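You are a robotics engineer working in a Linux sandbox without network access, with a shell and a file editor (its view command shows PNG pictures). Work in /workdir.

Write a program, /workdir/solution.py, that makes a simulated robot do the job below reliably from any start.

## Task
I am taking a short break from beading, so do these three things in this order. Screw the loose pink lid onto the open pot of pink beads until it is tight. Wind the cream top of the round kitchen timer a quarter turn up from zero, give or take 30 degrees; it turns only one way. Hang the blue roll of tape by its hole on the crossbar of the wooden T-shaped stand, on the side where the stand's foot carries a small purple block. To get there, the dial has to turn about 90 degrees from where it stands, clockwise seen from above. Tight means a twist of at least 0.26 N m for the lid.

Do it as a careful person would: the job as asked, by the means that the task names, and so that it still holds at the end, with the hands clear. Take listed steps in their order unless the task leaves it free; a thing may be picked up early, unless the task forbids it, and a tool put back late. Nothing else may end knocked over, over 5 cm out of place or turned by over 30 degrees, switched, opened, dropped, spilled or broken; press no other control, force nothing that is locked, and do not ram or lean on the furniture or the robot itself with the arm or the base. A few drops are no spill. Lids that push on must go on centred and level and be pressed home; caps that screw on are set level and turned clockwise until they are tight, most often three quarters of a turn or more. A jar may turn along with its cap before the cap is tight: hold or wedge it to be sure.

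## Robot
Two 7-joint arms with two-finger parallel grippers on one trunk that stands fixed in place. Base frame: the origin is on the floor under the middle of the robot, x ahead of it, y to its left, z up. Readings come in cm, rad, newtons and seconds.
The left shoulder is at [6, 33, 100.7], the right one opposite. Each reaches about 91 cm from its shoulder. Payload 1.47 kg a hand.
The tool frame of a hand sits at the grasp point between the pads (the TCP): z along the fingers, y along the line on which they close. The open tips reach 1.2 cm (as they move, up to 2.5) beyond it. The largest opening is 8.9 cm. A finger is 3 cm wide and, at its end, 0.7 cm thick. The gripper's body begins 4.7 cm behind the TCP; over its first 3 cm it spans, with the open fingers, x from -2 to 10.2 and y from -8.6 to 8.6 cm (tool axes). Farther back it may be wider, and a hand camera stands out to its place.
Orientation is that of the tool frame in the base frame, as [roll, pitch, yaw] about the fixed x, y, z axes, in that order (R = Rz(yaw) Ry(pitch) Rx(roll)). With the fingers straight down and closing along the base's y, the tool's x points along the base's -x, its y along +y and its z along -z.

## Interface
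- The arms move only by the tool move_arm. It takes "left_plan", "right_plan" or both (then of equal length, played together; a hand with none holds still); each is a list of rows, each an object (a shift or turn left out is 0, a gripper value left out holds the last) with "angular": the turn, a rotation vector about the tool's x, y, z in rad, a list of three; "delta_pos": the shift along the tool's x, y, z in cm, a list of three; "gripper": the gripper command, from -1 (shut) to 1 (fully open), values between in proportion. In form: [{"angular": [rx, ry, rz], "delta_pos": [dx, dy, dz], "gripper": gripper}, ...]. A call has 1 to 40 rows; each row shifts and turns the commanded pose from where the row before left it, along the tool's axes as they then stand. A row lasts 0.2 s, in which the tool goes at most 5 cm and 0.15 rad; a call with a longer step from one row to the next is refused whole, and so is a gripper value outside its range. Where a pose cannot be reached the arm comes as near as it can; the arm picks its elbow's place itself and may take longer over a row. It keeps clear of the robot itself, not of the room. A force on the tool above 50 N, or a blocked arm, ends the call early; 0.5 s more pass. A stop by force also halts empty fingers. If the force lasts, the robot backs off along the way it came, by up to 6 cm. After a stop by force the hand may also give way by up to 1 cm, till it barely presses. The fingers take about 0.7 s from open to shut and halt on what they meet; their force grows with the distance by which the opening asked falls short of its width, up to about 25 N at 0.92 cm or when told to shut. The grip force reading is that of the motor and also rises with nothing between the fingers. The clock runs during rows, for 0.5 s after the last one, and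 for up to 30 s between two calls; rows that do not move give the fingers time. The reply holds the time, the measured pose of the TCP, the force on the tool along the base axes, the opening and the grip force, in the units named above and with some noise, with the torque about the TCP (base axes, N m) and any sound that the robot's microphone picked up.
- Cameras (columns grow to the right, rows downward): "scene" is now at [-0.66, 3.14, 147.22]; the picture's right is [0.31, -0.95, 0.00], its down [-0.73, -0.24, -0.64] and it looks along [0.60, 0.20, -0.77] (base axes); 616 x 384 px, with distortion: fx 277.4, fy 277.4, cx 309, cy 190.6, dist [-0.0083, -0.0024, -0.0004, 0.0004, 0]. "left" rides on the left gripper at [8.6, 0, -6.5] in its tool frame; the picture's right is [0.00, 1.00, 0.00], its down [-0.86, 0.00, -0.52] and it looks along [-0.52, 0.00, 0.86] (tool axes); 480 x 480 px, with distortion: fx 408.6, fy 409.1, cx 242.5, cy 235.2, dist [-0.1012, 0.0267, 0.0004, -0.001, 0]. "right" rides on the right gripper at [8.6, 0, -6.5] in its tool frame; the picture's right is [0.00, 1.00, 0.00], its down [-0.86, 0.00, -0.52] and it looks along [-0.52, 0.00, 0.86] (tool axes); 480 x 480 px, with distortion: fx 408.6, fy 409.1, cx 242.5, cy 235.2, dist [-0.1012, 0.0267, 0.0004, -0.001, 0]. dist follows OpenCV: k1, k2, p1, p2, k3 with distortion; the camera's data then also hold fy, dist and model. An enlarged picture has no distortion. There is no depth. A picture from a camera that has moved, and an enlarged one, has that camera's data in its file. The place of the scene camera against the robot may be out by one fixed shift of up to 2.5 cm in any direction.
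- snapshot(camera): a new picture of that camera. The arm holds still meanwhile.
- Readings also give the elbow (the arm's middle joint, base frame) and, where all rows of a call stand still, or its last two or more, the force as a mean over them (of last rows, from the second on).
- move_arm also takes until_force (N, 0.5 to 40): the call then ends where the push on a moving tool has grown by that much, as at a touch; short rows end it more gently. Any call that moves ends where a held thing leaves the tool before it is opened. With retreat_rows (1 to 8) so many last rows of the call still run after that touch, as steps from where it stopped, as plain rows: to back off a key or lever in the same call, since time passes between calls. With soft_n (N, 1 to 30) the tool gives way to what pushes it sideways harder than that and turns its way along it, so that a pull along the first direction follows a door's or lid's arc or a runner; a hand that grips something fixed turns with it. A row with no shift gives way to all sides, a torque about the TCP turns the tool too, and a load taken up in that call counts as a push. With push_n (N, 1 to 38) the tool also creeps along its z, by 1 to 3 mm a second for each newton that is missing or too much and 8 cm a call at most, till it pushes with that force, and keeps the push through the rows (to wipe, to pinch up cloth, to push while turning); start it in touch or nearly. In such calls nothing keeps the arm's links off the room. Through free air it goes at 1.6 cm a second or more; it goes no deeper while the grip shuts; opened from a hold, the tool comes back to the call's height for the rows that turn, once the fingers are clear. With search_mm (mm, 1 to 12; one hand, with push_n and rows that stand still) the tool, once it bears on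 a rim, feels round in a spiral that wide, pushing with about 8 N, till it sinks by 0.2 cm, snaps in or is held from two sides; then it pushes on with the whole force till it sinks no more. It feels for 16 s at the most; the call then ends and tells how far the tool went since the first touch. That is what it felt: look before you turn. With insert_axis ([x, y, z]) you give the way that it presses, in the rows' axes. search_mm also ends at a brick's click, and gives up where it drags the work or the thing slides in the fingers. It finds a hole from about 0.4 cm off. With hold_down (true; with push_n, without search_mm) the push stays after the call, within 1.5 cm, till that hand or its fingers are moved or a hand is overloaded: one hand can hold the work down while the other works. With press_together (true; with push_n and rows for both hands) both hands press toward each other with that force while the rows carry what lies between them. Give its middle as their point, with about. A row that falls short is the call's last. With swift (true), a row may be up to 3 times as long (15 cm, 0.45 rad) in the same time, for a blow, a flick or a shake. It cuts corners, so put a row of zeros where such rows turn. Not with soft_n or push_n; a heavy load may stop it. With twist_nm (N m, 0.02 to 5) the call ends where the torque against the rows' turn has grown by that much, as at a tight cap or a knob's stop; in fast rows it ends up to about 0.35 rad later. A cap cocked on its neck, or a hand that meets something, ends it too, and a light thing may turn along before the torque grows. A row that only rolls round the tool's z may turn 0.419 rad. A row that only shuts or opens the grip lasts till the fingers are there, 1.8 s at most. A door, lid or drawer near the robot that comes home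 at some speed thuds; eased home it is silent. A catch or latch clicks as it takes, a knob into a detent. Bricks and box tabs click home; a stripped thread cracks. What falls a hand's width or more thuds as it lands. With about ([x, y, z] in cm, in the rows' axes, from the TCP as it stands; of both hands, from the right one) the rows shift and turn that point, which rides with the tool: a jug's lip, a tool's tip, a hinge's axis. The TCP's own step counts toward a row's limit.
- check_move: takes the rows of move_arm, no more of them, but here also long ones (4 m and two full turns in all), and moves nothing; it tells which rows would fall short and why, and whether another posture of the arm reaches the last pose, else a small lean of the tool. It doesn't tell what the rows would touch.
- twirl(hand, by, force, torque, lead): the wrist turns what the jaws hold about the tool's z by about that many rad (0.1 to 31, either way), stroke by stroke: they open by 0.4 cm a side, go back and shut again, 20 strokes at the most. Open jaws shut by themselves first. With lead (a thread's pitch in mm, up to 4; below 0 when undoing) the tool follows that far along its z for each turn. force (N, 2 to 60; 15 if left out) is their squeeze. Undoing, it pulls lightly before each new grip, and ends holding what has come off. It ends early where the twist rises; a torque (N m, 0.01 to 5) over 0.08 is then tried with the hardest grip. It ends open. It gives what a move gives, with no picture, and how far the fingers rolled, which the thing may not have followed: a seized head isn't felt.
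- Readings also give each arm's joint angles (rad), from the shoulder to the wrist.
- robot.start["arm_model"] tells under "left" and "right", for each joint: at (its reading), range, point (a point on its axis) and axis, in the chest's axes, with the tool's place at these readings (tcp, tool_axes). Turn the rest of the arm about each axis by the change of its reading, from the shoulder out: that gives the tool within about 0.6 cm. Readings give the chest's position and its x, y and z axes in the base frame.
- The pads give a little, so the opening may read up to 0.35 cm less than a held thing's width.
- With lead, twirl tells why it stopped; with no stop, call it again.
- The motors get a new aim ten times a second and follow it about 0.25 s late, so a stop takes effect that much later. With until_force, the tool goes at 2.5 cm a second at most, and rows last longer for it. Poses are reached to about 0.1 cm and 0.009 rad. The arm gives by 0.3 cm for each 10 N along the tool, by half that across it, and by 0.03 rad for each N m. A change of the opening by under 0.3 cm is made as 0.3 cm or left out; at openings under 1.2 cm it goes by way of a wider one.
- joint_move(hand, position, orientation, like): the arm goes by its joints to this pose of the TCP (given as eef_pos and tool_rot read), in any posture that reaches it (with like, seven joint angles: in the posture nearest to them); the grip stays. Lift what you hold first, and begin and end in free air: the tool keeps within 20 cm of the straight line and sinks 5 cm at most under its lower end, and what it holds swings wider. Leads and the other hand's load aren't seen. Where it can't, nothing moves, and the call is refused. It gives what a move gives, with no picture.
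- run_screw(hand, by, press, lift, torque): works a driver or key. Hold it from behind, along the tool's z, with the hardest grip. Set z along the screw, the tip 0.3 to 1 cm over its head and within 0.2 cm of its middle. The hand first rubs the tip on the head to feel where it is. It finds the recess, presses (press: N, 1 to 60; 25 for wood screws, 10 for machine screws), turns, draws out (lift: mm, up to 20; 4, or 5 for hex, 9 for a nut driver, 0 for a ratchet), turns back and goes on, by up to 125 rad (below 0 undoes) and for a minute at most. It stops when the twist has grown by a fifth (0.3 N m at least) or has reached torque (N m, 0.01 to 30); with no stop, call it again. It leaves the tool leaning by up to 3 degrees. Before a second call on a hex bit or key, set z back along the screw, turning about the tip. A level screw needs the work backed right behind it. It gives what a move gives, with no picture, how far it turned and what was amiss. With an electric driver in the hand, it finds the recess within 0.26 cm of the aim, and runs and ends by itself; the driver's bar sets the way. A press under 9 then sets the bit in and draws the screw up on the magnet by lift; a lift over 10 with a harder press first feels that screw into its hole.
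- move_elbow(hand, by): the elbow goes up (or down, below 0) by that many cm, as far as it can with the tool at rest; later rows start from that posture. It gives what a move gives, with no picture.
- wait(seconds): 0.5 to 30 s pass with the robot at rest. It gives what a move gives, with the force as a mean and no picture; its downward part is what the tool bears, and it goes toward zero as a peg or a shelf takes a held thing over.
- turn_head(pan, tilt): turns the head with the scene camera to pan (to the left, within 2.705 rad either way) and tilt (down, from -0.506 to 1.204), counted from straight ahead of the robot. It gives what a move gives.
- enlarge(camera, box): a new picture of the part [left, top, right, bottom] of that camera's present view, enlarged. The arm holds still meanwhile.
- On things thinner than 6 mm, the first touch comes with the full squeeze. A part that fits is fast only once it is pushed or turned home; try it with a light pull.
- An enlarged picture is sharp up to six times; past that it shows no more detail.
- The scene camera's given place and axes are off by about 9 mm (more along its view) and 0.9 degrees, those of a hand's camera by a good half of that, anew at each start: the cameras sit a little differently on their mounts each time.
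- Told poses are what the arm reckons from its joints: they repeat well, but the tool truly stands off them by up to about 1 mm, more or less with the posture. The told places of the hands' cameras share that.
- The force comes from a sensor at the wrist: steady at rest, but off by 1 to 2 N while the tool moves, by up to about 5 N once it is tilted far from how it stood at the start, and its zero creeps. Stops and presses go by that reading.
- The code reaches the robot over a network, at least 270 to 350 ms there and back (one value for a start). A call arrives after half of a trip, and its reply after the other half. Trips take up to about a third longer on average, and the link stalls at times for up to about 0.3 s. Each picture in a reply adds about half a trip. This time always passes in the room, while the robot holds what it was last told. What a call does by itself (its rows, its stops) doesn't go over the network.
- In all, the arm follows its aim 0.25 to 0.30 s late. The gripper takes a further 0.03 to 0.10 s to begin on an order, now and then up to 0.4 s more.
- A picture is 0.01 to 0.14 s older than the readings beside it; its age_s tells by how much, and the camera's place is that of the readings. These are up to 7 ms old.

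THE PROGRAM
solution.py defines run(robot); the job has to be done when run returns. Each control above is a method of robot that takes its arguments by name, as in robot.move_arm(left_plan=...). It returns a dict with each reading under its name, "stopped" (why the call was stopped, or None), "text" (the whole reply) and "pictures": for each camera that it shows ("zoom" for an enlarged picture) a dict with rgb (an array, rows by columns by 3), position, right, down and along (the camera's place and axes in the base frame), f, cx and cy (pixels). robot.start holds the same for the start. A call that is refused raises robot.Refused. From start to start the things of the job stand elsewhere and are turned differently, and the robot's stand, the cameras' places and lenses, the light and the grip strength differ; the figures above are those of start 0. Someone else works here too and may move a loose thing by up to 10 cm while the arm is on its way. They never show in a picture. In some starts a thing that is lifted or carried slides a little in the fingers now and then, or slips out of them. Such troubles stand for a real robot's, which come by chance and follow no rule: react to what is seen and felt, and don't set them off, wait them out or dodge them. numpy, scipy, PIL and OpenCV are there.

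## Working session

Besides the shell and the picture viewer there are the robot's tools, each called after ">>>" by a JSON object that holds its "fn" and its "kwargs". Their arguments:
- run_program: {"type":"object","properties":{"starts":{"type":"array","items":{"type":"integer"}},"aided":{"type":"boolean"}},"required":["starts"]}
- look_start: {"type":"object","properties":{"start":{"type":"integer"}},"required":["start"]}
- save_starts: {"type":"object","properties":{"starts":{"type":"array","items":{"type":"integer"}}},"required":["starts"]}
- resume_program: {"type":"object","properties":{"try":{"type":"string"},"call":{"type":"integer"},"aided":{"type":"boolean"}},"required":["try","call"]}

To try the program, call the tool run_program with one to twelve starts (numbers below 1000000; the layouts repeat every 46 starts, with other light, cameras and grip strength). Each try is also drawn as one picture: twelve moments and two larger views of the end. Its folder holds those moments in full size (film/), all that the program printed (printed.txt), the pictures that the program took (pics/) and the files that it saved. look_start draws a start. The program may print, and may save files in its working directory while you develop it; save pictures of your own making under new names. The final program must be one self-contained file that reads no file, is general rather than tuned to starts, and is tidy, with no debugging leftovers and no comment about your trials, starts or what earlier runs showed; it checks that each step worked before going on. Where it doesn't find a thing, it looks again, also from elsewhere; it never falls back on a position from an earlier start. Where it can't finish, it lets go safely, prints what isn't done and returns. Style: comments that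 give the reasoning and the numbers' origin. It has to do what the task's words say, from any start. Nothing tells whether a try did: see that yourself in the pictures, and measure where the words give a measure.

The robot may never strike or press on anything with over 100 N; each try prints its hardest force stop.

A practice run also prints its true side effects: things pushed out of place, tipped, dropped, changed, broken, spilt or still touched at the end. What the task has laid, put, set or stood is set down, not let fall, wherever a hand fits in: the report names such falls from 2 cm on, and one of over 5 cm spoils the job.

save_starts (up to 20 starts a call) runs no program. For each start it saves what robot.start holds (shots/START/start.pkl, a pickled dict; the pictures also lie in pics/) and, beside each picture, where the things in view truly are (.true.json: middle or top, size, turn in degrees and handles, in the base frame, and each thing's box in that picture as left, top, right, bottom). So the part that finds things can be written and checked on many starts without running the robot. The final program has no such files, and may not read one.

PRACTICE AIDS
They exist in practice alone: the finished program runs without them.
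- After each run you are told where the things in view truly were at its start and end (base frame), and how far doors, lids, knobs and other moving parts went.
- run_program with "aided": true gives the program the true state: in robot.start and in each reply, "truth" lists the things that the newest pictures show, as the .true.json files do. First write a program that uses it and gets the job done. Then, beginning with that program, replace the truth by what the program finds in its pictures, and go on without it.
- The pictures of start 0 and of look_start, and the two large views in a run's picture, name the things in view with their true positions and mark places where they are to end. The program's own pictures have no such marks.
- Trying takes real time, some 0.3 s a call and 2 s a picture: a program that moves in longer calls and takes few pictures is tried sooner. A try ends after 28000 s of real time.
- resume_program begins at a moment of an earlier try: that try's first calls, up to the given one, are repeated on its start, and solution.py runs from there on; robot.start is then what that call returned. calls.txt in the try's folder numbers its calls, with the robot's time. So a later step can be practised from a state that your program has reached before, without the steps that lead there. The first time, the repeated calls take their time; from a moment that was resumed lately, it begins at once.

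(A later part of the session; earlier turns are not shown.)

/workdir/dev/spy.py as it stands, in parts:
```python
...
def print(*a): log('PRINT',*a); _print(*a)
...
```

>>> {"fn": "run_program", "kwargs": {"starts": [322,323,326,327,328,329,330,331,332,333,334,337]}}

```text
start 322: the program ran to its end; ended at 336 s after 192 calls; force stops 0; side effects: none; picture: runs/046_start322/film.png
truly, at the start (base frame, cm): pink bead pot middle [56.8, -11.0, 78.0], turned -99.0 degrees; dial middle [78.0, -23.6, 79.8], turned to 0.0 degrees (shut 0.0, open 355.0); masking tape middle [55.3, 37.9, 76.2], turned 43.0 degrees; stand's bar top [70.7, 18.1, 92.8], turned -126.0 degrees; lid middle [58.0, -20.0, 75.6], turned -90.0 degrees; bracelet stand middle [73.6, 22.2, 85.1], turned -126.0 degrees; loom base middle [73.3, 18.9, 76.8], turned -126.0 degrees; loose blue loom band middle [74.4, -12.2, 75.1]; loose blue loom band middle [74.9, -16.0, 75.1]
truly, at the end (base frame, cm): pink bead pot middle [57.1, -10.9, 78.0], turned -106.0 degrees; dial middle [77.8, -24.1, 79.8], turned to 85.0 degrees (shut 0.0, open 355.0); masking tape middle [70.2, 17.8, 89.0], turned -12.0 degrees; stand's bar top [70.5, 18.2, 92.8], turned -127.0 degrees
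truly, parts that move: dial turns from 0 (shut) to 355 (open) degrees: 0 at the start, 0 to 92.4 on the way, 85 at the end; tool drawer slides from 0 (shut) to 280 (open) mm: 0 at the start, 0 to 0 on the way, 0 at the end; band drawer slides from 0 (shut) to 280 (open) mm: 0 at the start, 0 to 0 on the way, 0 at the end; kitchen scale tare button slides from 0 (shut) to 2 (open) mm: -0 at the start, -0 to -0 on the way, -0 at the end; band box lid turns from 0 (shut) to 115 (open) degrees: 115 at the start, 115 to 115 on the way, 115 at the end
The lid is tight: it bore 0.41 N m.
All is done.

start 323: the program ran to its end; ended at 355 s after 207 calls; force stops 0; side effects: none; picture: runs/046_start323/film.png
truly, at the start (base frame, cm): pink bead pot middle [67.0, -12.1, 78.0], turned 79.0 degrees; dial middle [57.1, 0.8, 79.8], turned to 0.0 degrees (shut 0.0, open 355.0); masking tape middle [54.9, 47.1, 76.2], turned -153.0 degrees; stand's bar top [74.6, 25.9, 92.8], turned 81.0 degrees; kitchen timer middle [57.1, 0.8, 76.7], turned 107.0 degrees; lid middle [53.0, -25.0, 75.6], turned -90.0 degrees
truly, at the end (base frame, cm): pink bead pot middle [67.4, -11.9, 78.0], turned 71.0 degrees; dial middle [57.0, 0.8, 79.8], turned to 93.8 degrees (shut 0.0, open 355.0); masking tape middle [74.6, 26.7, 89.0], turned -175.0 degrees; stand's bar top [74.5, 26.0, 92.8], turned 82.0 degrees
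truly, parts that move: dial turns from 0 (shut) to 355 (open) degrees: 0 at the start, 0 to 101.4 on the way, 93.8 at the end; tool drawer slides from 0 (shut) to 280 (open) mm: 0 at the start, 0 to 0 on the way, 0 at the end; kitchen scale tare button slides from 0 (shut) to 2 (open) mm: -0 at the start, -0 to -0 on the way, -0 at the end; band drawer slides from 0 (shut) to 280 (open) mm: 0 at the start, 0 to 0 on the way, 0 at the end; band box lid turns from 0 (shut) to 115 (open) degrees: 115 at the start, 115 to 115 on the way, 115 at the end
The lid is tight: it bore 0.44 N m.
All is done.

start 326: the program ran to its end; ended at 386 s after 217 calls; force stops 0; side effects: none; picture: runs/046_start326/film.png
truly, at the start (base frame, cm): pink bead pot middle [65.4, -32.9, 78.0], turned 115.0 degrees; dial middle [67.4, -6.2, 79.8], turned to 0.0 degrees (shut 0.0, open 355.0); masking tape middle [60.8, 35.7, 76.2], turned 17.0 degrees; stand's bar top [73.7, 14.0, 92.8], turned -149.0 degrees; lid middle [58.0, -25.0, 75.6], turned -90.0 degrees; kitchen timer middle [67.4, -6.2, 76.7], turned 43.0 degrees
truly, at the end (base frame, cm): pink bead pot middle [65.9, -33.0, 78.0], turned 111.0 degrees; dial middle [67.6, -6.3, 79.8], turned to 88.8 degrees (shut 0.0, open 355.0); masking tape middle [73.2, 13.7, 89.0], turned -70.0 degrees; stand's bar top [73.7, 14.0, 92.8], turned -149.0 degrees
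truly, parts that move: dial turns from 0 (shut) to 355 (open) degrees: 0 at the start, 0 to 97.2 on the way, 88.8 at the end; tool drawer slides from 0 (shut) to 280 (open) mm: 0 at the start, 0 to 0 on the way, 0 at the end; kitchen scale tare button slides from 0 (shut) to 2 (open) mm: -0 at the start, -0 to -0 on the way, -0 at the end; band drawer slides from 0 (shut) to 280 (open) mm: 0 at the start, 0 to 0 on the way, 0 at the end
The lid is tight: it bore 0.45 N m.
All is done.

start 327: the program ran to its end; ended at 333 s after 193 calls; force stops 0; side effects: none; picture: runs/046_start327/film.png
truly, at the start (base frame, cm): pink bead pot middle [57.1, -2.0, 78.0], turned 99.0 degrees; dial middle [65.1, -32.4, 79.8], turned to 0.0 degrees (shut 0.0, open 355.0); masking tape middle [61.3, 33.2, 76.2], turned -2.0 degrees; stand's bar top [70.3, 18.5, 92.8], turned 58.0 degrees; lid middle [58.0, -30.0, 75.6], turned -90.0 degrees; kitchen timer middle [65.1, -32.4, 76.7], turned 94.0 degrees; bracelet stand middle [67.6, 14.3, 85.1], turned 58.0 degrees
truly, at the end (base frame, cm): pink bead pot middle [57.9, -2.0, 78.0], turned 89.0 degrees; dial middle [65.4, -33.0, 79.8], turned to 80.6 degrees (shut 0.0, open 355.0); masking tape middle [70.6, 19.0, 89.0], turned -17.0 degrees; stand's bar top [70.3, 18.5, 92.8], turned 58.0 degrees
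truly, parts that move: dial turns from 0 (shut) to 355 (open) degrees: 0 at the start, 0 to 89.2 on the way, 80.6 at the end; tool drawer slides from 0 (shut) to 280 (open) mm: 0 at the start, 0 to 0 on the way, 0 at the end; kitchen scale tare button slides from 0 (shut) to 2 (open) mm: -0 at the start, -0 to -0 on the way, -0 at the end; band drawer slides from 0 (shut) to 280 (open) mm: 0 at the start, 0 to 0 on the way, 0 at the end
The lid is tight: it bore 0.39 N m.
All is done.

start 328: the program ran to its end; ended at 400 s after 219 calls; force stops 0; side effects: none; picture: runs/046_start328/film.png
truly, at the start (base frame, cm): pink bead pot middle [77.8, -30.8, 78.0], turned 106.0 degrees; dial middle [58.3, -10.7, 79.8], turned to 0.0 degrees (shut 0.0, open 355.0); masking tape middle [53.1, 29.0, 76.2], turned 91.0 degrees; kitchen timer middle [58.3, -10.7, 76.7], turned -169.0 degrees; loom base middle [76.2, 13.7, 76.8], turned 173.0 degrees; bracelet stand middle [79.2, 15.0, 85.1], turned 173.0 degrees
truly, at the end (base frame, cm): pink bead pot middle [77.8, -30.8, 78.0], turned 98.0 degrees; dial middle [58.2, -11.2, 79.8], turned to 89.8 degrees (shut 0.0, open 355.0); masking tape middle [73.7, 15.7, 89.0], turned 97.0 degrees; stand's bar top [74.2, 15.6, 92.8], turned 173.0 degrees
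truly, parts that move: dial turns from 0 (shut) to 355 (open) degrees: 0 at the start, 0 to 96.7 on the way, 89.8 at the end; tool drawer slides from 0 (shut) to 280 (open) mm: 0 at the start, 0 to 0 on the way, 0 at the end; band drawer slides from 0 (shut) to 280 (open) mm: 0 at the start, 0 to 0 on the way, 0 at the end; band box lid turns from 0 (shut) to 115 (open) degrees: 115 at the start, 115 to 115 on the way, 115 at the end
The lid is tight: it bore 0.48 N m.
All is done.

start 329: the program ran to its end; ended at 341 s after 199 calls; force stops 0; side effects: none; picture: runs/046_start329/film.png
truly, at the start (base frame, cm): pink bead pot middle [54.7, -14.2, 78.0], turned -120.0 degrees; dial middle [72.0, -9.7, 79.8], turned to 0.0 degrees (shut 0.0, open 355.0); masking tape middle [59.1, 27.7, 76.2], turned -68.0 degrees; stand's bar top [65.5, 5.2, 92.8], turned -36.0 degrees; lid middle [53.0, -25.0, 75.6], turned -90.0 degrees; bracelet stand middle [61.4, 8.1, 85.1], turned -36.0 degrees; loom base middle [64.7, 7.8, 76.8], turned -36.0 degrees; loose blue loom band middle [69.4, -17.2, 75.1]; loose blue loom band middle [69.9, -21.0, 75.1]; loose blue loom band middle [71.5, -15.0, 75.1]; loose blue loom band middle [71.8, -16.9, 75.2]; kitchen timer middle [72.0, -9.7, 76.7], turned 63.0 degrees; loose blue loom band middle [71.7, -21.1, 75.1]; loose blue loom band middle [72.5, -18.8, 75.1]; loose blue loom band middle [73.1, -17.9, 75.1]; tool drawer middle [59.2, -23.0, 65.1], slid to 0.0 (shut 0.0, open 28.0)
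truly, at the end (base frame, cm): pink bead pot middle [55.4, -14.2, 78.0], turned -134.0 degrees; dial middle [72.1, -10.2, 79.8], turned to 89.3 degrees (shut 0.0, open 355.0); masking tape middle [66.3, 4.8, 89.0], turned -147.0 degrees; stand's bar top [65.6, 5.3, 92.8], turned -34.0 degrees
truly, parts that move: dial turns from 0 (shut) to 355 (open) degrees: 0 at the start, 0 to 96.5 on the way, 89.3 at the end; tool drawer slides from 0 (shut) to 280 (open) mm: 0 at the start, 0 to 0 on the way, 0 at the end; band drawer slides from 0 (shut) to 280 (open) mm: 0 at the start, 0 to 0 on the way, 0 at the end; kitchen scale tare button slides from 0 (shut) to 2 (open) mm: -0 at the start, -0 to -0 on the way, -0 at the end
The lid is tight: it bore 0.39 N m.
All is done.

start 330: the program ran to its end; ended at 342 s after 190 calls; force stops 0; side effects: none; picture: runs/046_start330/film.png
truly, at the start (base frame, cm): pink bead pot middle [54.7, -32.9, 78.0], turned -160.0 degrees; dial middle [67.8, -26.3, 79.8], turned to 0.0 degrees (shut 0.0, open 355.0); masking tape middle [59.6, 44.5, 76.2], turned -146.0 degrees; stand's bar top [58.6, 11.5, 92.8], turned -168.0 degrees; lid middle [58.0, -25.0, 75.6], turned -90.0 degrees; bracelet stand middle [63.5, 12.5, 85.1], turned -168.0 degrees; loom base middle [61.1, 10.3, 76.8], turned -168.0 degrees; kitchen timer middle [67.8, -26.3, 76.7], turned 112.0 degrees; loose blue loom band middle [74.4, -17.2, 75.1]; loose blue loom band middle [74.9, -21.0, 75.1]
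truly, at the end (base frame, cm): pink bead pot middle [55.6, -33.2, 78.0], turned -172.0 degrees; dial middle [67.7, -26.7, 79.8], turned to 95.2 degrees (shut 0.0, open 355.0); masking tape middle [58.7, 11.5, 88.9], turned 103.0 degrees; stand's bar top [58.6, 11.5, 92.8], turned -169.0 degrees
truly, parts that move: dial turns from 0 (shut) to 355 (open) degrees: 0 at the start, 0 to 102.7 on the way, 95.2 at the end; tool drawer slides from 0 (shut) to 280 (open) mm: 0 at the start, 0 to 0 on the way, 0 at the end; kitchen scale tare button slides from 0 (shut) to 2 (open) mm: -0 at the start, -0 to -0 on the way, -0 at the end; band drawer slides from 0 (shut) to 280 (open) mm: 0 at the start, 0 to 0 on the way, 0 at the end
The lid is tight: it bore 0.44 N m.
All is done.

start 331: the program ran to its end; ended at 351 s after 216 calls; force stops 0; side effects: none; picture: runs/046_start331/film.png
truly, at the start (base frame, cm): pink bead pot middle [62.3, -23.2, 78.0], turned 136.0 degrees; dial middle [57.4, -5.7, 79.8], turned to 0.0 degrees (shut 0.0, open 355.0); masking tape middle [50.4, 37.1, 76.2], turned 60.0 degrees; stand's bar top [55.1, 14.0, 92.8], turned 120.0 degrees; bracelet stand middle [57.6, 9.7, 85.1], turned 120.0 degrees; loom base middle [54.8, 11.3, 76.8], turned 120.0 degrees; lid middle [53.0, -25.0, 75.6], turned -90.0 degrees; kitchen timer middle [57.4, -5.7, 76.7], turned -30.0 degrees; loose blue loom band middle [69.4, -17.2, 75.1]; loose blue loom band middle [69.9, -21.0, 75.1]; loose blue loom band middle [71.7, -21.1, 75.1]; loose blue loom band middle [71.8, -16.9, 75.2]; loose blue loom band middle [71.5, -15.0, 75.1]; C-clip middle [74.7, 37.9, 75.1], turned -27.0 degrees; loose blue loom band middle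 [72.5, -18.8, 75.1]; C-clip middle [76.3, 35.5, 75.1], turned -46.0 degrees
truly, at the end (base frame, cm): pink bead pot middle [62.6, -23.2, 78.0], turned 130.0 degrees; dial middle [57.4, -6.0, 79.8], turned to 95.2 degrees (shut 0.0, open 355.0); masking tape middle [54.9, 14.5, 89.0], turned 16.0 degrees; stand's bar top [55.1, 14.0, 92.8], turned 120.0 degrees
truly, parts that move: dial turns from 0 (shut) to 355 (open) degrees: 0 at the start, 0 to 101.6 on the way, 95.2 at the end; tool drawer slides from 0 (shut) to 280 (open) mm: 0 at the start, 0 to 0 on the way, 0 at the end; band drawer slides from 0 (shut) to 280 (open) mm: 0 at the start, 0 to 0 on the way, 0 at the end; band box lid turns from 0 (shut) to 115 (open) degrees: 115 at the start, 115 to 115 on the way, 115 at the end; kitchen scale tare button slides from 0 (shut) to 2 (open) mm: -0 at the start, -0 to -0 on the way, -0 at the end
The lid is tight: it bore 0.38 N m.
All is done.

start 332: the program ran to its end; ended at 360 s after 198 calls; force stops 0; side effects: none; picture: runs/046_start332/film.png
truly, at the start (base frame, cm): pink bead pot middle [48.1, -4.1, 78.0], turned -180.0 degrees; dial middle [59.3, -10.9, 79.8], turned to 0.0 degrees (shut 0.0, open 355.0); masking tape middle [64.9, 24.3, 76.2], turned 55.0 degrees; stand's bar top [73.7, 4.9, 92.8], turned -9.0 degrees; kitchen timer middle [59.3, -10.9, 76.7], turned 75.0 degrees; lid middle [58.0, -30.0, 75.6], turned -90.0 degrees; bracelet stand middle [68.8, 5.7, 85.1], turned -9.0 degrees
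truly, at the end (base frame, cm): pink bead pot middle [49.1, -3.7, 78.0], turned 159.0 degrees; dial middle [59.5, -11.0, 79.8], turned to 94.1 degrees (shut 0.0, open 355.0); masking tape middle [74.3, 4.9, 89.0], turned -129.0 degrees; stand's bar top [73.8, 5.0, 92.8], turned -8.0 degrees
truly, parts that move: dial turns from 0 (shut) to 355 (open) degrees: 0 at the start, 0 to 100.6 on the way, 94.1 at the end; tool drawer slides from 0 (shut) to 280 (open) mm: 0 at the start, 0 to 0 on the way, 0 at the end; band drawer slides from 0 (shut) to 280 (open) mm: 0 at the start, 0 to 0 on the way, 0 at the end
The lid is tight: it bore 0.47 N m.
All is done.

start 333: the program ran to its end; ended at 379 s after 221 calls; force stops 0; side effects: none; picture: runs/046_start333/film.png
truly, at the start (base frame, cm): pink bead pot middle [63.5, -38.8, 78.0], turned -52.0 degrees; dial middle [59.4, -15.8, 79.8], turned to 0.0 degrees (shut 0.0, open 355.0); masking tape middle [60.7, 32.2, 76.2], turned -5.0 degrees; kitchen timer middle [59.4, -15.8, 76.7], turned 34.0 degrees; lid middle [58.0, -30.0, 75.6], turned -90.0 degrees
truly, at the end (base frame, cm): pink bead pot middle [64.3, -38.8, 78.0], turned -61.0 degrees; dial middle [59.6, -15.8, 79.8], turned to 90.7 degrees (shut 0.0, open 355.0); masking tape middle [77.7, 19.2, 89.0], turned 26.0 degrees; stand's bar top [77.8, 18.7, 92.8], turned 101.0 degrees
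truly, parts that move: dial turns from 0 (shut) to 355 (open) degrees: 0 at the start, 0 to 99 on the way, 90.7 at the end; tool drawer slides from 0 (shut) to 280 (open) mm: 0 at the start, 0 to 0 on the way, 0 at the end; kitchen scale tare button slides from 0 (shut) to 2 (open) mm: -0 at the start, -0 to -0 on the way, -0 at the end; band drawer slides from 0 (shut) to 280 (open) mm: 0 at the start, 0 to 0 on the way, 0 at the end
The lid is tight: it bore 0.41 N m.
All is done.

start 334: the program ran to its end; ended at 315 s after 178 calls; force stops 0; side effects: none; picture: runs/046_start334/film.png
truly, at the start (base frame, cm): pink bead pot middle [53.8, -4.1, 78.0], turned 89.0 degrees; dial middle [58.1, -16.8, 79.8], turned to 0.0 degrees (shut 0.0, open 355.0); masking tape middle [56.2, 44.4, 76.2], turned 150.0 degrees; stand's bar top [78.4, 14.8, 92.8], turned -34.0 degrees; kitchen timer middle [58.1, -16.8, 76.7], turned -136.0 degrees; lid middle [53.0, -30.0, 75.6], turned -90.0 degrees; loose blue loom band middle [69.4, -22.2, 75.1]; loose blue loom band middle [69.9, -26.0, 75.1]; loose blue loom band middle [71.5, -20.0, 75.1]; loose blue loom band middle [71.8, -21.9, 75.2]; loose blue loom band middle [71.7, -26.1, 75.1]; loose blue loom band middle [72.5, -23.8, 75.1]; loose blue loom band middle [73.1, -22.9, 75.1]; bracelet stand middle [74.3, 17.6, 85.1], turned -34.0 degrees; tool drawer middle [59.2, -28.0, 65.1], slid to 0.0 (shut 0.0, open 28.0)
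truly, at the end (base frame, cm): pink bead pot middle [54.0, -4.3, 78.0], turned 76.0 degrees; dial middle [58.0, -17.2, 79.8], turned to 87.2 degrees (shut 0.0, open 355.0); masking tape middle [78.6, 14.6, 89.0], turned 84.0 degrees; stand's bar top [78.4, 14.8, 92.8], turned -34.0 degrees
truly, parts that move: dial turns from 0 (shut) to 355 (open) degrees: 0 at the start, 0 to 98.9 on the way, 87.2 at the end; tool drawer slides from 0 (shut) to 280 (open) mm: 0 at the start, 0 to 0 on the way, 0 at the end; kitchen scale tare button slides from 0 (shut) to 2 (open) mm: -0 at the start, -0 to -0 on the way, -0 at the end; band drawer slides from 0 (shut) to 280 (open) mm: 0 at the start, 0 to 0 on the way, 0 at the end
The lid is tight: it bore 0.43 N m.
All is done.

start 337: the program ran to its end; ended at 322 s after 190 calls; force stops 0; side effects: none; picture: runs/046_start337/film.png
truly, at the start (base frame, cm): pink bead pot middle [65.7, -23.5, 78.0], turned 149.0 degrees; dial middle [65.5, 6.5, 79.8], turned to 0.0 degrees (shut 0.0, open 355.0); masking tape middle [48.1, 25.1, 76.2], turned 21.0 degrees; stand's bar top [75.4, 26.9, 92.8], turned 95.0 degrees
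truly, at the end (base frame, cm): pink bead pot middle [66.0, -23.5, 78.0], turned 141.0 degrees; dial middle [65.5, 6.3, 79.8], turned to 93.6 degrees (shut 0.0, open 355.0); masking tape middle [75.4, 27.5, 89.0], turned 19.0 degrees; stand's bar top [75.4, 26.9, 92.8], turned 95.0 degrees
truly, parts that move: dial turns from 0 (shut) to 355 (open) degrees: 0 at the start, 0 to 102.2 on the way, 93.6 at the end; tool drawer slides from 0 (shut) to 280 (open) mm: 0 at the start, 0 to 0 on the way, 0 at the end; band drawer slides from 0 (shut) to 280 (open) mm: 0 at the start, 0 to 0 on the way, 0 at the end; band box lid turns from 0 (shut) to 115 (open) degrees: 115 at the start, 115 to 115 on the way, 115 at the end; kitchen scale tare button slides from 0 (shut) to 2 (open) mm: -0 at the start, -0 to -0 on the way, -0 at the end
The lid is tight: it bore 0.46 N m.
All is done.
```

>>> {"fn": "run_program", "kwargs": {"starts": [339,340,342,343,344,345,346,347,348,349,350,353]}}

```text
start 339: the program ran to its end; ended at 313 s after 186 calls; force stops 0; side effects: none; picture: runs/047_start339/film.png
truly, at the start (base frame, cm): pink bead pot middle [58.0, 8.4, 78.0], turned 143.0 degrees; dial middle [75.9, -30.0, 79.8], turned to 0.0 degrees (shut 0.0, open 355.0); masking tape middle [67.3, 39.6, 76.2], turned 56.0 degrees; stand's bar top [74.4, 22.2, 92.8], turned 141.0 degrees; lid middle [58.0, -25.0, 75.6], turned -90.0 degrees
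truly, at the end (base frame, cm): pink bead pot middle [58.1, 8.5, 78.0], turned 136.0 degrees; dial middle [75.8, -30.3, 79.8], turned to 86.4 degrees (shut 0.0, open 355.0); masking tape middle [74.1, 22.4, 89.0], turned 39.0 degrees; stand's bar top [74.4, 22.2, 92.8], turned 141.0 degrees
truly, parts that move: dial turns from 0 (shut) to 355 (open) degrees: 0 at the start, 0 to 96.3 on the way, 86.4 at the end; tool drawer slides from 0 (shut) to 280 (open) mm: 0 at the start, 0 to 0 on the way, 0 at the end; kitchen scale tare button slides from 0 (shut) to 2 (open) mm: -0 at the start, -0 to -0 on the way, -0 at the end; band drawer slides from 0 (shut) to 280 (open) mm: 0 at the start, 0 to 0 on the way, 0 at the end
The lid is tight: it bore 0.45 N m.
All is done.

start 340: the program ran to its end; ended at 384 s after 217 calls; force stops 0; side effects: none; picture: runs/047_start340/film.png
truly, at the start (base frame, cm): pink bead pot middle [66.3, -18.2, 78.0], turned 89.0 degrees; dial middle [58.0, -1.8, 79.8], turned to 0.0 degrees (shut 0.0, open 355.0); masking tape middle [66.2, 43.1, 76.2], turned 158.0 degrees; stand's bar top [76.5, 22.2, 92.8], turned 79.0 degrees; kitchen timer middle [58.0, -1.8, 76.7], turned 28.0 degrees; lid middle [58.0, -25.0, 75.6], turned -90.0 degrees; loose blue loom band middle [74.4, -17.1, 75.1]; bracelet stand middle [75.6, 17.3, 85.1], turned 79.0 degrees; loose blue loom band middle [74.9, -21.0, 75.1]; loom base middle [74.5, 20.4, 76.8], turned 79.0 degrees; loose blue loom band middle [76.5, -15.0, 75.1]; loose blue loom band middle [76.8, -16.9, 75.2]; loose blue loom band middle [76.7, -21.1, 75.1]; loose blue loom band middle [77.5, -18.8, 75.1]; tool drawer middle [64.2, -23.0, 65.1], slid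 to 0.0 (shut 0.0, open 28.0); loose blue loom band middle [78.1, -17.9, 75.1]
truly, at the end (base frame, cm): pink bead pot middle [67.0, -17.6, 78.0], turned 61.0 degrees; dial middle [57.5, -2.0, 79.8], turned to 90.3 degrees (shut 0.0, open 355.0); masking tape middle [76.6, 23.3, 89.0], turned -173.0 degrees; stand's bar top [76.5, 22.2, 92.8], turned 79.0 degrees
truly, parts that move: dial turns from 0 (shut) to 355 (open) degrees: 0 at the start, 0 to 98.5 on the way, 90.3 at the end; tool drawer slides from 0 (shut) to 280 (open) mm: 0 at the start, 0 to 0 on the way, 0 at the end; kitchen scale tare button slides from 0 (shut) to 2 (open) mm: -0 at the start, -0 to -0 on the way, -0 at the end; band drawer slides from 0 (shut) to 280 (open) mm: 0 at the start, 0 to 0 on the way, 0 at the end; band box lid turns from 0 (shut) to 115 (open) degrees: 115 at the start, 115 to 115 on the way, 115 at the end
The lid is tight: it bore 0.42 N m.
All is done.

start 342: the program ran to its end; ended at 358 s after 216 calls; force stops 0; side effects: none; picture: runs/047_start342/film.png
truly, at the start (base frame, cm): pink bead pot middle [66.1, 2.4, 78.0], turned 22.0 degrees; dial middle [64.1, 15.5, 79.8], turned to 0.0 degrees (shut 0.0, open 355.0); masking tape middle [63.7, 42.2, 76.2], turned -144.0 degrees; stand's bar top [81.8, 25.2, 92.8], turned 66.0 degrees; kitchen timer middle [64.1, 15.5, 76.7], turned -87.0 degrees; lid middle [58.0, -25.0, 75.6], turned -90.0 degrees
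truly, at the end (base frame, cm): pink bead pot middle [66.4, 2.3, 78.0], turned 11.0 degrees; dial middle [64.3, 15.3, 79.8], turned to 91.9 degrees (shut 0.0, open 355.0); masking tape middle [81.9, 25.2, 89.0], turned 175.0 degrees; stand's bar top [81.8, 25.2, 92.8], turned 66.0 degrees
truly, parts that move: dial turns from 0 (shut) to 355 (open) degrees: 0 at the start, 0 to 98.6 on the way, 91.9 at the end; tool drawer slides from 0 (shut) to 280 (open) mm: 0 at the start, 0 to 0 on the way, 0 at the end; kitchen scale tare button slides from 0 (shut) to 2 (open) mm: -0 at the start, -0 to -0 on the way, -0 at the end; band drawer slides from 0 (shut) to 280 (open) mm: 0 at the start, 0 to 0 on the way, 0 at the end
The lid is tight: it bore 0.39 N m.
All is done.

start 343: the program ran to its end; ended at 362 s after 210 calls; force stops 0; side effects: none; picture: runs/047_start343/film.png
truly, at the start (base frame, cm): pink bead pot middle [62.0, -35.5, 78.0], turned -88.0 degrees; dial middle [54.5, -2.7, 79.8], turned to 0.0 degrees (shut 0.0, open 355.0); masking tape middle [50.2, 31.2, 76.2], turned 0.0 degrees; stand's bar top [65.6, 29.0, 92.8], turned 170.0 degrees; kitchen timer middle [54.5, -2.7, 76.7], turned -83.0 degrees
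truly, at the end (base frame, cm): pink bead pot middle [62.2, -35.5, 78.0], turned -93.0 degrees; dial middle [54.5, -3.1, 79.8], turned to 93.8 degrees (shut 0.0, open 355.0); masking tape middle [64.7, 29.2, 88.9], turned 64.0 degrees; stand's bar top [65.6, 29.0, 92.8], turned 169.0 degrees
truly, parts that move: dial turns from 0 (shut) to 355 (open) degrees: 0 at the start, 0 to 101 on the way, 93.8 at the end; tool drawer slides from 0 (shut) to 280 (open) mm: 0 at the start, 0 to 0 on the way, 0 at the end; band drawer slides from 0 (shut) to 280 (open) mm: 0 at the start, 0 to 0 on the way, 0 at the end; kitchen scale tare button slides from 0 (shut) to 2 (open) mm: -0 at the start, -0 to -0 on the way, -0 at the end
The lid is tight: it bore 0.45 N m.
All is done.

start 344: the program ran to its end; ended at 376 s after 219 calls; force stops 0; side effects: none; picture: runs/047_start344/film.png
truly, at the start (base frame, cm): pink bead pot middle [63.8, -15.9, 78.0], turned 150.0 degrees; dial middle [58.5, 4.5, 79.8], turned to 0.0 degrees (shut 0.0, open 355.0); masking tape middle [63.8, 47.7, 76.2], turned 87.0 degrees; kitchen timer middle [58.5, 4.5, 76.7], turned -60.0 degrees; bracelet stand middle [72.2, 23.4, 85.1], turned 55.0 degrees; loom base middle [72.5, 26.7, 76.8], turned 55.0 degrees
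truly, at the end (base frame, cm): pink bead pot middle [64.4, -16.2, 78.0], turned 137.0 degrees; dial middle [58.4, 4.5, 79.8], turned to 93.0 degrees (shut 0.0, open 355.0); masking tape middle [75.6, 28.4, 89.0], turned 161.0 degrees; stand's bar top [75.1, 27.5, 92.8], turned 56.0 degrees
truly, parts that move: dial turns from 0 (shut) to 355 (open) degrees: 0 at the start, 0 to 101.5 on the way, 93 at the end; tool drawer slides from 0 (shut) to 280 (open) mm: 0 at the start, 0 to 0 on the way, 0 at the end; kitchen scale tare button slides from 0 (shut) to 2 (open) mm: -0 at the start, -0 to -0 on the way, -0 at the end; band drawer slides from 0 (shut) to 280 (open) mm: 0 at the start, 0 to 0 on the way, 0 at the end; band box lid turns from 0 (shut) to 115 (open) degrees: 115 at the start, 115 to 115 on the way, 115 at the end
The lid is tight: it bore 0.41 N m.
All is done.

start 345: the program ran to its end; ended at 371 s after 211 calls; force stops 0; side effects: none; picture: runs/047_start345/film.png
truly, at the start (base frame, cm): pink bead pot middle [69.4, -18.3, 78.0], turned 145.0 degrees; dial middle [56.7, -0.7, 79.8], turned to 0.0 degrees (shut 0.0, open 355.0); masking tape middle [58.8, 42.1, 76.2], turned 128.0 degrees; stand's bar top [76.8, 22.1, 92.8], turned 105.0 degrees; kitchen timer middle [56.7, -0.7, 76.7], turned 101.0 degrees
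truly, at the end (base frame, cm): pink bead pot middle [70.0, -18.3, 78.0], turned 137.0 degrees; dial middle [56.3, -0.7, 79.8], turned to 89.7 degrees (shut 0.0, open 355.0); masking tape middle [76.7, 22.6, 89.0], turned 25.0 degrees; stand's bar top [76.8, 22.1, 92.8], turned 105.0 degrees
truly, parts that move: dial turns from 0 (shut) to 355 (open) degrees: 0 at the start, 0 to 100.5 on the way, 89.7 at the end; tool drawer slides from 0 (shut) to 280 (open) mm: 0 at the start, 0 to 0 on the way, 0 at the end; kitchen scale tare button slides from 0 (shut) to 2 (open) mm: -0 at the start, -0 to -0 on the way, -0 at the end; band drawer slides from 0 (shut) to 280 (open) mm: 0 at the start, 0 to 0 on the way, 0 at the end; band box lid turns from 0 (shut) to 115 (open) degrees: 115 at the start, 115 to 115 on the way, 115 at the end
The lid is tight: it bore 0.38 N m.
All is done.

start 346: the program ran to its end; ended at 387 s after 227 calls; force stops 0; side effects: none; picture: runs/047_start346/film.png
truly, at the start (base frame, cm): pink bead pot middle [53.4, 2.9, 78.0], turned 132.0 degrees; dial middle [59.4, -15.5, 79.8], turned to 0.0 degrees (shut 0.0, open 355.0); masking tape middle [54.4, 25.4, 76.2], turned 28.0 degrees; stand's bar top [73.2, 7.2, 92.8], turned 7.0 degrees; kitchen timer middle [59.4, -15.5, 76.7], turned -98.0 degrees; lid middle [58.0, -25.0, 75.6], turned -90.0 degrees; bracelet stand middle [68.2, 6.6, 85.1], turned 7.0 degrees; loose blue loom band middle [74.4, -17.2, 75.1]; loose blue loom band middle [74.9, -21.0, 75.1]; loose blue loom band middle [76.5, -15.0, 75.1]; loose blue loom band middle [76.8, -16.9, 75.2]; loose blue loom band middle [76.7, -21.1, 75.1]; loom base middle [70.8, 8.6, 76.8], turned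 7.0 degrees; loose blue loom band middle [77.5, -18.8, 75.1]; tool drawer middle [64.2, -23.0, 65.1], slid to 0.0 (shut 0.0, open 28.0); loose blue loom band middle [78.1, -17.9, 75.1]
truly, at the end (base frame, cm): pink bead pot middle [53.4, 2.8, 78.0], turned 106.0 degrees; dial middle [59.5, -15.8, 79.8], turned to 89.3 degrees (shut 0.0, open 355.0); masking tape middle [73.7, 7.3, 89.1], turned 70.0 degrees; stand's bar top [73.2, 7.2, 92.8], turned 7.0 degrees
truly, parts that move: dial turns from 0 (shut) to 355 (open) degrees: 0 at the start, 0 to 96.8 on the way, 89.3 at the end; tool drawer slides from 0 (shut) to 280 (open) mm: 0 at the start, 0 to 0 on the way, 0 at the end; band box lid turns from 0 (shut) to 115 (open) degrees: 115 at the start, 115 to 115 on the way, 115 at the end; band drawer slides from 0 (shut) to 280 (open) mm: 0 at the start, 0 to 0 on the way, 0 at the end
The lid is tight: it bore 0.40 N m.
All is done.

start 347: the program ran to its end; ended at 308 s after 183 calls; force stops 0; side effects: none; picture: runs/047_start347/film.png
truly, at the start (base frame, cm): pink bead pot middle [43.4, -28.1, 78.0], turned -12.0 degrees; dial middle [66.8, -9.2, 79.8], turned to 0.0 degrees (shut 0.0, open 355.0); masking tape middle [49.2, 33.8, 76.2], turned -113.0 degrees; stand's bar top [78.1, 16.0, 92.8], turned -2.0 degrees; lid middle [53.0, -30.0, 75.6], turned -90.0 degrees
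truly, at the end (base frame, cm): pink bead pot middle [43.6, -27.9, 78.0], turned -15.0 degrees; dial middle [66.7, -9.4, 79.8], turned to 86.8 degrees (shut 0.0, open 355.0); masking tape middle [78.3, 15.9, 89.0], turned -118.0 degrees; stand's bar top [78.1, 16.0, 92.8], turned -2.0 degrees
truly, parts that move: dial turns from 0 (shut) to 355 (open) degrees: 0 at the start, 0 to 95.3 on the way, 86.8 at the end; tool drawer slides from 0 (shut) to 280 (open) mm: 0 at the start, 0 to 0 on the way, 0 at the end; band drawer slides from 0 (shut) to 280 (open) mm: 0 at the start, 0 to 0 on the way, 0 at the end
The lid is tight: it bore 0.48 N m.
All is done.

start 348: the program ran to its end; ended at 379 s after 223 calls; force stops 0; side effects: none; picture: runs/047_start348/film.png
truly, at the start (base frame, cm): pink bead pot middle [72.4, -25.2, 78.0], turned -76.0 degrees; dial middle [62.0, -14.8, 79.8], turned to 0.0 degrees (shut 0.0, open 355.0); masking tape middle [62.0, 26.3, 76.2], turned -128.0 degrees; stand's bar top [61.7, 3.2, 92.8], turned -174.0 degrees; bracelet stand middle [66.7, 3.7, 85.1], turned -174.0 degrees; loom base middle [64.0, 1.8, 76.8], turned -174.0 degrees; kitchen timer middle [62.0, -14.8, 76.7], turned -23.0 degrees
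truly, at the end (base frame, cm): pink bead pot middle [72.6, -25.1, 78.0], turned -90.0 degrees; dial middle [61.8, -15.3, 79.8], turned to 89.9 degrees (shut 0.0, open 355.0); masking tape middle [61.0, 3.2, 89.0], turned -70.0 degrees; stand's bar top [61.7, 3.2, 92.8], turned -174.0 degrees
truly, parts that move: dial turns from 0 (shut) to 355 (open) degrees: 0 at the start, 0 to 99 on the way, 89.9 at the end; tool drawer slides from 0 (shut) to 280 (open) mm: 0 at the start, 0 to 0 on the way, 0 at the end; band drawer slides from 0 (shut) to 280 (open) mm: 0 at the start, 0 to 0 on the way, 0 at the end; band box lid turns from 0 (shut) to 115 (open) degrees: 115 at the start, 115 to 115 on the way, 115 at the end
The lid is tight: it bore 0.38 N m.
All is done.

start 349: the program ran to its end; ended at 371 s after 215 calls; force stops 0; side effects: none; picture: runs/047_start349/film.png
truly, at the start (base frame, cm): pink bead pot middle [74.8, -36.1, 78.0], turned -122.0 degrees; dial middle [56.6, -4.1, 79.8], turned to 0.0 degrees (shut 0.0, open 355.0); masking tape middle [60.8, 21.8, 76.2], turned -172.0 degrees; kitchen timer middle [56.6, -4.1, 76.7], turned 6.0 degrees
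truly, at the end (base frame, cm): pink bead pot middle [74.4, -36.4, 78.0], turned -134.0 degrees; dial middle [56.6, -4.1, 79.8], turned to 91.4 degrees (shut 0.0, open 355.0); masking tape middle [80.4, 21.7, 89.0], turned 173.0 degrees; stand's bar top [80.4, 21.5, 92.8], turned 68.0 degrees
truly, parts that move: dial turns from 0 (shut) to 355 (open) degrees: 0 at the start, 0 to 101.1 on the way, 91.4 at the end; tool drawer slides from 0 (shut) to 280 (open) mm: 0 at the start, 0 to 0 on the way, 0 at the end; band drawer slides from 0 (shut) to 280 (open) mm: 0 at the start, 0 to 0 on the way, 0 at the end; band box lid turns from 0 (shut) to 115 (open) degrees: 115 at the start, 115 to 115 on the way, 115 at the end
The lid is tight: it bore 0.45 N m.
All is done.

start 350: the program ran to its end; ended at 347 s after 200 calls; force stops 0; side effects: none; picture: runs/047_start350/film.png
truly, at the start (base frame, cm): pink bead pot middle [50.6, -33.7, 78.0], turned 58.0 degrees; dial middle [75.9, -28.7, 79.8], turned to 0.0 degrees (shut 0.0, open 355.0); masking tape middle [62.2, 27.2, 76.2], turned -31.0 degrees; stand's bar top [67.7, 3.6, 92.8], turned -100.0 degrees; lid middle [58.0, -25.0, 75.6], turned -90.0 degrees; bracelet stand middle [68.6, 8.5, 85.1], turned -100.0 degrees; loom base middle [69.7, 5.4, 76.8], turned -100.0 degrees
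truly, at the end (base frame, cm): pink bead pot middle [51.1, -34.0, 78.0], turned 46.0 degrees; dial middle [75.9, -29.4, 79.8], turned to 81.7 degrees (shut 0.0, open 355.0); masking tape middle [67.3, 2.7, 88.9], turned -168.0 degrees; stand's bar top [67.5, 3.5, 92.8], turned -101.0 degrees
truly, parts that move: dial turns from 0 (shut) to 355 (open) degrees: 0 at the start, 0 to 91 on the way, 81.7 at the end; tool drawer slides from 0 (shut) to 280 (open) mm: 0 at the start, 0 to 0 on the way, 0 at the end; band drawer slides from 0 (shut) to 280 (open) mm: 0 at the start, 0 to 0 on the way, 0 at the end; kitchen scale tare button slides from 0 (shut) to 2 (open) mm: -0 at the start, -0 to -0 on the way, -0 at the end; band box lid turns from 0 (shut) to 115 (open) degrees: 115 at the start, 115 to 115 on the way, 115 at the end
The lid is tight: it bore 0.42 N m.
All is done.

start 353: the program ran to its end; ended at 386 s after 225 calls; force stops 0; side effects: none; picture: runs/047_start353/film.png
truly, at the start (base frame, cm): pink bead pot middle [69.4, -18.1, 78.0], turned -64.0 degrees; dial middle [62.2, 5.1, 79.8], turned to 0.0 degrees (shut 0.0, open 355.0); masking tape middle [63.3, 28.1, 76.2], turned -113.0 degrees; stand's bar top [79.9, 28.4, 92.8], turned 99.0 degrees; kitchen timer middle [62.2, 5.1, 76.7], turned -9.0 degrees; orange pony bead middle [79.4, -55.2, 75.7], turned -38.0 degrees; green pony bead middle [79.1, -54.1, 75.7], turned -58.0 degrees
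truly, at the end (base frame, cm): pink bead pot middle [69.9, -18.2, 78.0], turned -70.0 degrees; dial middle [62.7, 4.9, 79.8], turned to 95.4 degrees (shut 0.0, open 355.0); masking tape middle [79.9, 28.8, 88.9], turned 21.0 degrees; stand's bar top [80.0, 28.4, 92.8], turned 99.0 degrees
truly, parts that move: dial turns from 0 (shut) to 355 (open) degrees: 0 at the start, 0 to 103.1 on the way, 95.4 at the end; tool drawer slides from 0 (shut) to 280 (open) mm: 0 at the start, 0 to 0 on the way, 0 at the end; band drawer slides from 0 (shut) to 280 (open) mm: 0 at the start, 0 to 0 on the way, 0 at the end; band box lid turns from 0 (shut) to 115 (open) degrees: 115 at the start, 115 to 115 on the way, 115 at the end; kitchen scale tare button slides from 0 (shut) to 2 (open) mm: -0 at the start, -0 to -0 on the way, -0 at the end
The lid is tight: it bore 0.47 N m.
All is done.
```

```bash
cd /workdir
for d in runs/0[2-4]*; do [ -f $d/log.txt ] || continue; python3 - "$d" <<'EOF'
import sys,re
d=sys.argv[1]
t=open(d+'/log.txt').read()
def g(p):
    m=re.findall(p,t); return float(m[-1]) if m else None
a=g(r"== find the things True \{[^}]*'pink bead pot': ([-\d.]+)")
b=g(r"lid on; pot yaw ([-\d.]+)")
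c=g(r"== screw the lid tight True \{[^}]*'pink bead pot': ([-\d.]+)")
w=lambda x,y: None if x is None or y is None else round((x-y+180)%360-180)
st=re.findall(r"stroke \[([^\]]*)\]",t)
tot=0; first=None
for s in st:
    v=[float(x) for x in s.split(',')]; u=v[0]; tw=0
    for x in v[1:]:
        tot+=10 if tw<0.1 else 4; tw=x-u
        if tw>0.1 and first is None: first=tot
if a is not None and b is not None and d>='runs/029': print(d[5:], w(b,a),w(c,b),'| bears at',first,'total',tot,'strokes',len(st), 'SEARCH' if 'SEARCH' in t else '')
EOF
done; grep -v "  see\|purple" runs/029_start32/log.txt | sed -n 5,32p;  grep -v "  see\|purple" runs/034_start146/log.txt | sed -n 5,22p
```

```text
029_start15 -6 0 | bears at 120 total 130 strokes 3 SEARCH
029_start20 -7 0 | bears at 114 total 124 strokes 3 
029_start29 -5 1 | bears at 110 total 132 strokes 3 SEARCH
029_start32 -135 1 | bears at 310 total 322 strokes 6 
029_start33 -7 1 | bears at 120 total 134 strokes 3 
029_start53 -14 0 | bears at 50 total 138 strokes 3 
029_start58 -7 -5 | bears at 120 total 134 strokes 3 
029_start59 -5 0 | bears at 120 total 130 strokes 3 SEARCH
029_start60 -3 -1 | bears at 110 total 132 strokes 3 
034_start139 -6 -1 | bears at 110 total 132 strokes 3 SEARCH
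034_start142 -4 -6 | bears at 120 total 134 strokes 3 
034_start146 -31 -3 | bears at 140 total 152 strokes 3 SEARCH
034_start149 -12 1 | bears at 120 total 134 strokes 3 
034_start153 -13 0 | bears at 120 total 134 strokes 3 
034_start157 -5 0 | bears at 110 total 132 strokes 3 
034_start161 -18 -5 | bears at 130 total 146 strokes 3 
034_start164 -10 -4 | bears at 120 total 134 strokes 3 
034_start169 -9 0 | bears at 120 total 130 strokes 3 
034_start66 -12 0 | bears at 120 total 134 strokes 3 
034_start75 -8 1 | bears at 120 total 134 strokes 3 
034_start78 -13 2 | bears at 120 total 134 strokes 3 
035_start100 -4 -1 | bears at 160 total 176 strokes 3 
035_start105 -7 1 | bears at 120 total 130 strokes 3 
035_start120 -9 2 | bears at 120 total 134 strokes 3 
035_start122 -24 2 | bears at 130 total 146 strokes 3 
035_start146 -19 1 | bears at 134 total 146 strokes 3 SEARCH
035_start66 -11 0 | bears at 130 total 138 strokes 3 SEARCH
040_start36 -11 -6 | bears at 120 total 138 strokes 3 
040_start39 -6 -8 | bears at 120 total 146 strokes 3 
040_start42 -12 -2 | bears at 120 total 134 strokes 3 
043_start34 -2 -13 | bears at 120 total 146 strokes 3 
043_start36 -13 -4 | bears at 120 total 142 strokes 3 
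043_start39 -10 0 | bears at 120 total 134 strokes 3 SEARCH
043_start42 -15 -2 | bears at 130 total 142 strokes 3 
045_start351 -16 -11 | bears at 120 total 146 strokes 3 
  67 == find the things True {'pink bead pot': -70.0, 'kitchen timer': -13.0} 0.0
 100 grasp right pot 5.15 27.2
 104   stop move_arm stopped in row 6 (right hand): the force on the tool changed by as muc {'until_force': 3}
 104   at right [66.95 -8.67 79.33] {'until_force': 3}
 107 POT MOVED [67.5 -8.5 75. ] home [72.63 -7.12 75.  ]
 127 grasp right lid 4.83 27.8
 129 held 86 lid 0.75 slid [-0.16  0.    0.01] tipped 0.1 err [ 0.03 -0.01 -0.26] tilt 0.8 true 1
 136   stop move_arm stopped in row 7 (right hand): the force on the tool changed by as muc {'until_force': 3}
 136   at right [67.55 -8.34 83.07] {'until_force': 3}
 141   at right [67.72 -8.11 82.89] {'push_n': 14}
 146 lid on; pot yaw 155.0
 166 grasp left pot 5.15 26.8
 180 grasp right lid 4.96 27.9
 191 stroke [-0.02, 0.02, 0.01, 0.0, -0.01, -0.01, 0.01] [ 0.1  0.  -0.4]
 195 grasp right lid 4.86 27.6
 206 stroke [-0.0, 0.04, 0.04, 0.05, 0.05, 0.06, 0.05] [-0.2 -0.2 -0.1]
 211 grasp right lid 4.86 27.7
 222 stroke [0.01, 0.05, 0.03, 0.04, 0.03, 0.03, 0.03] [-0.1  0.1  0.3]
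 227 grasp right lid 4.93 27.6
 238 stroke [-0.01, 0.03, 0.02, 0.05, 0.05, 0.04, 0.03] [0.2 0.1 0. ]
 242 grasp right lid 4.86 27.8
 254 stroke [-0.02, 0.02, 0.02, 0.01, 0.04, 0.02, 0.05] [-0.4  0.  -0.1]
 258 grasp right lid 4.86 28.3
 265 stroke [-0.01, 0.18, 0.27, 0.36, 0.43] [-0.1 -0.1 -0.2]
 275 == screw the lid tight True {'pink bead pot': 156.0, 'kitchen timer': -13.0} 0.0
 300 grasp right pot 5.12 27.2
 304   stop move_arm stopped in row 7 (right hand): the force on the tool changed by as muc {'until_force': 3}
 304   at right [72.12 -7.25 79.42] {'until_force': 3}
  84 == find the things True {'pink bead pot': -160.0, 'kitchen timer': 112.0} 0.0
 116 grasp right lid 4.87 25.0
 119 held 87 lid 0.98 slid [ 0.06 -0.25 -0.08] tipped 0.1 err [ 0.15 -0.18 -0.05] tilt 0.1 true 0
 123   stop move_arm stopped in row 6 (right hand): the force on the tool changed by as muc {'until_force': 3}
 123   at right [ 54.87 -32.79  83.32] {'until_force': 3}
 131   stop move_arm stopped in row 2 (right hand): it sank and bears again, or is held fro {'push_n': 6, 'search_mm': 5}
 131 SEARCH stopped in row 2 (right hand): it sank and bears again, or is held from two sides; the commanded pose is now the measured one
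 131   at right [ 54.61 -32.56  82.82] {'push_n': 6, 'search_mm': 5}
 137   at right [ 55.31 -32.87  82.66] {'push_n': 14}
 141 lid on; pot yaw 169.0
 162 grasp left pot 5.07 24.8
 175 grasp right lid 4.87 24.8
 187 stroke [-0.04, 0.01, 0.01, 0.01, 0.04, 0.03, 0.05] [ 0.4 -0.1 -0.1]
 192 grasp right lid 4.87 24.7
 205 stroke [-0.03, -0.01, 0.02, 0.01, 0.03, 0.04, 0.03] [ 0.3 -0.4  0. ]
 211 grasp right lid 4.87 24.8
 220 stroke [-0.03, -0.0, 0.17, 0.22, 0.3, 0.4] [0.6 0.  0.2]
 230 == screw the lid tight True {'pink bead pot': 166.0, 'kitchen timer': 112.0} 0.0
```

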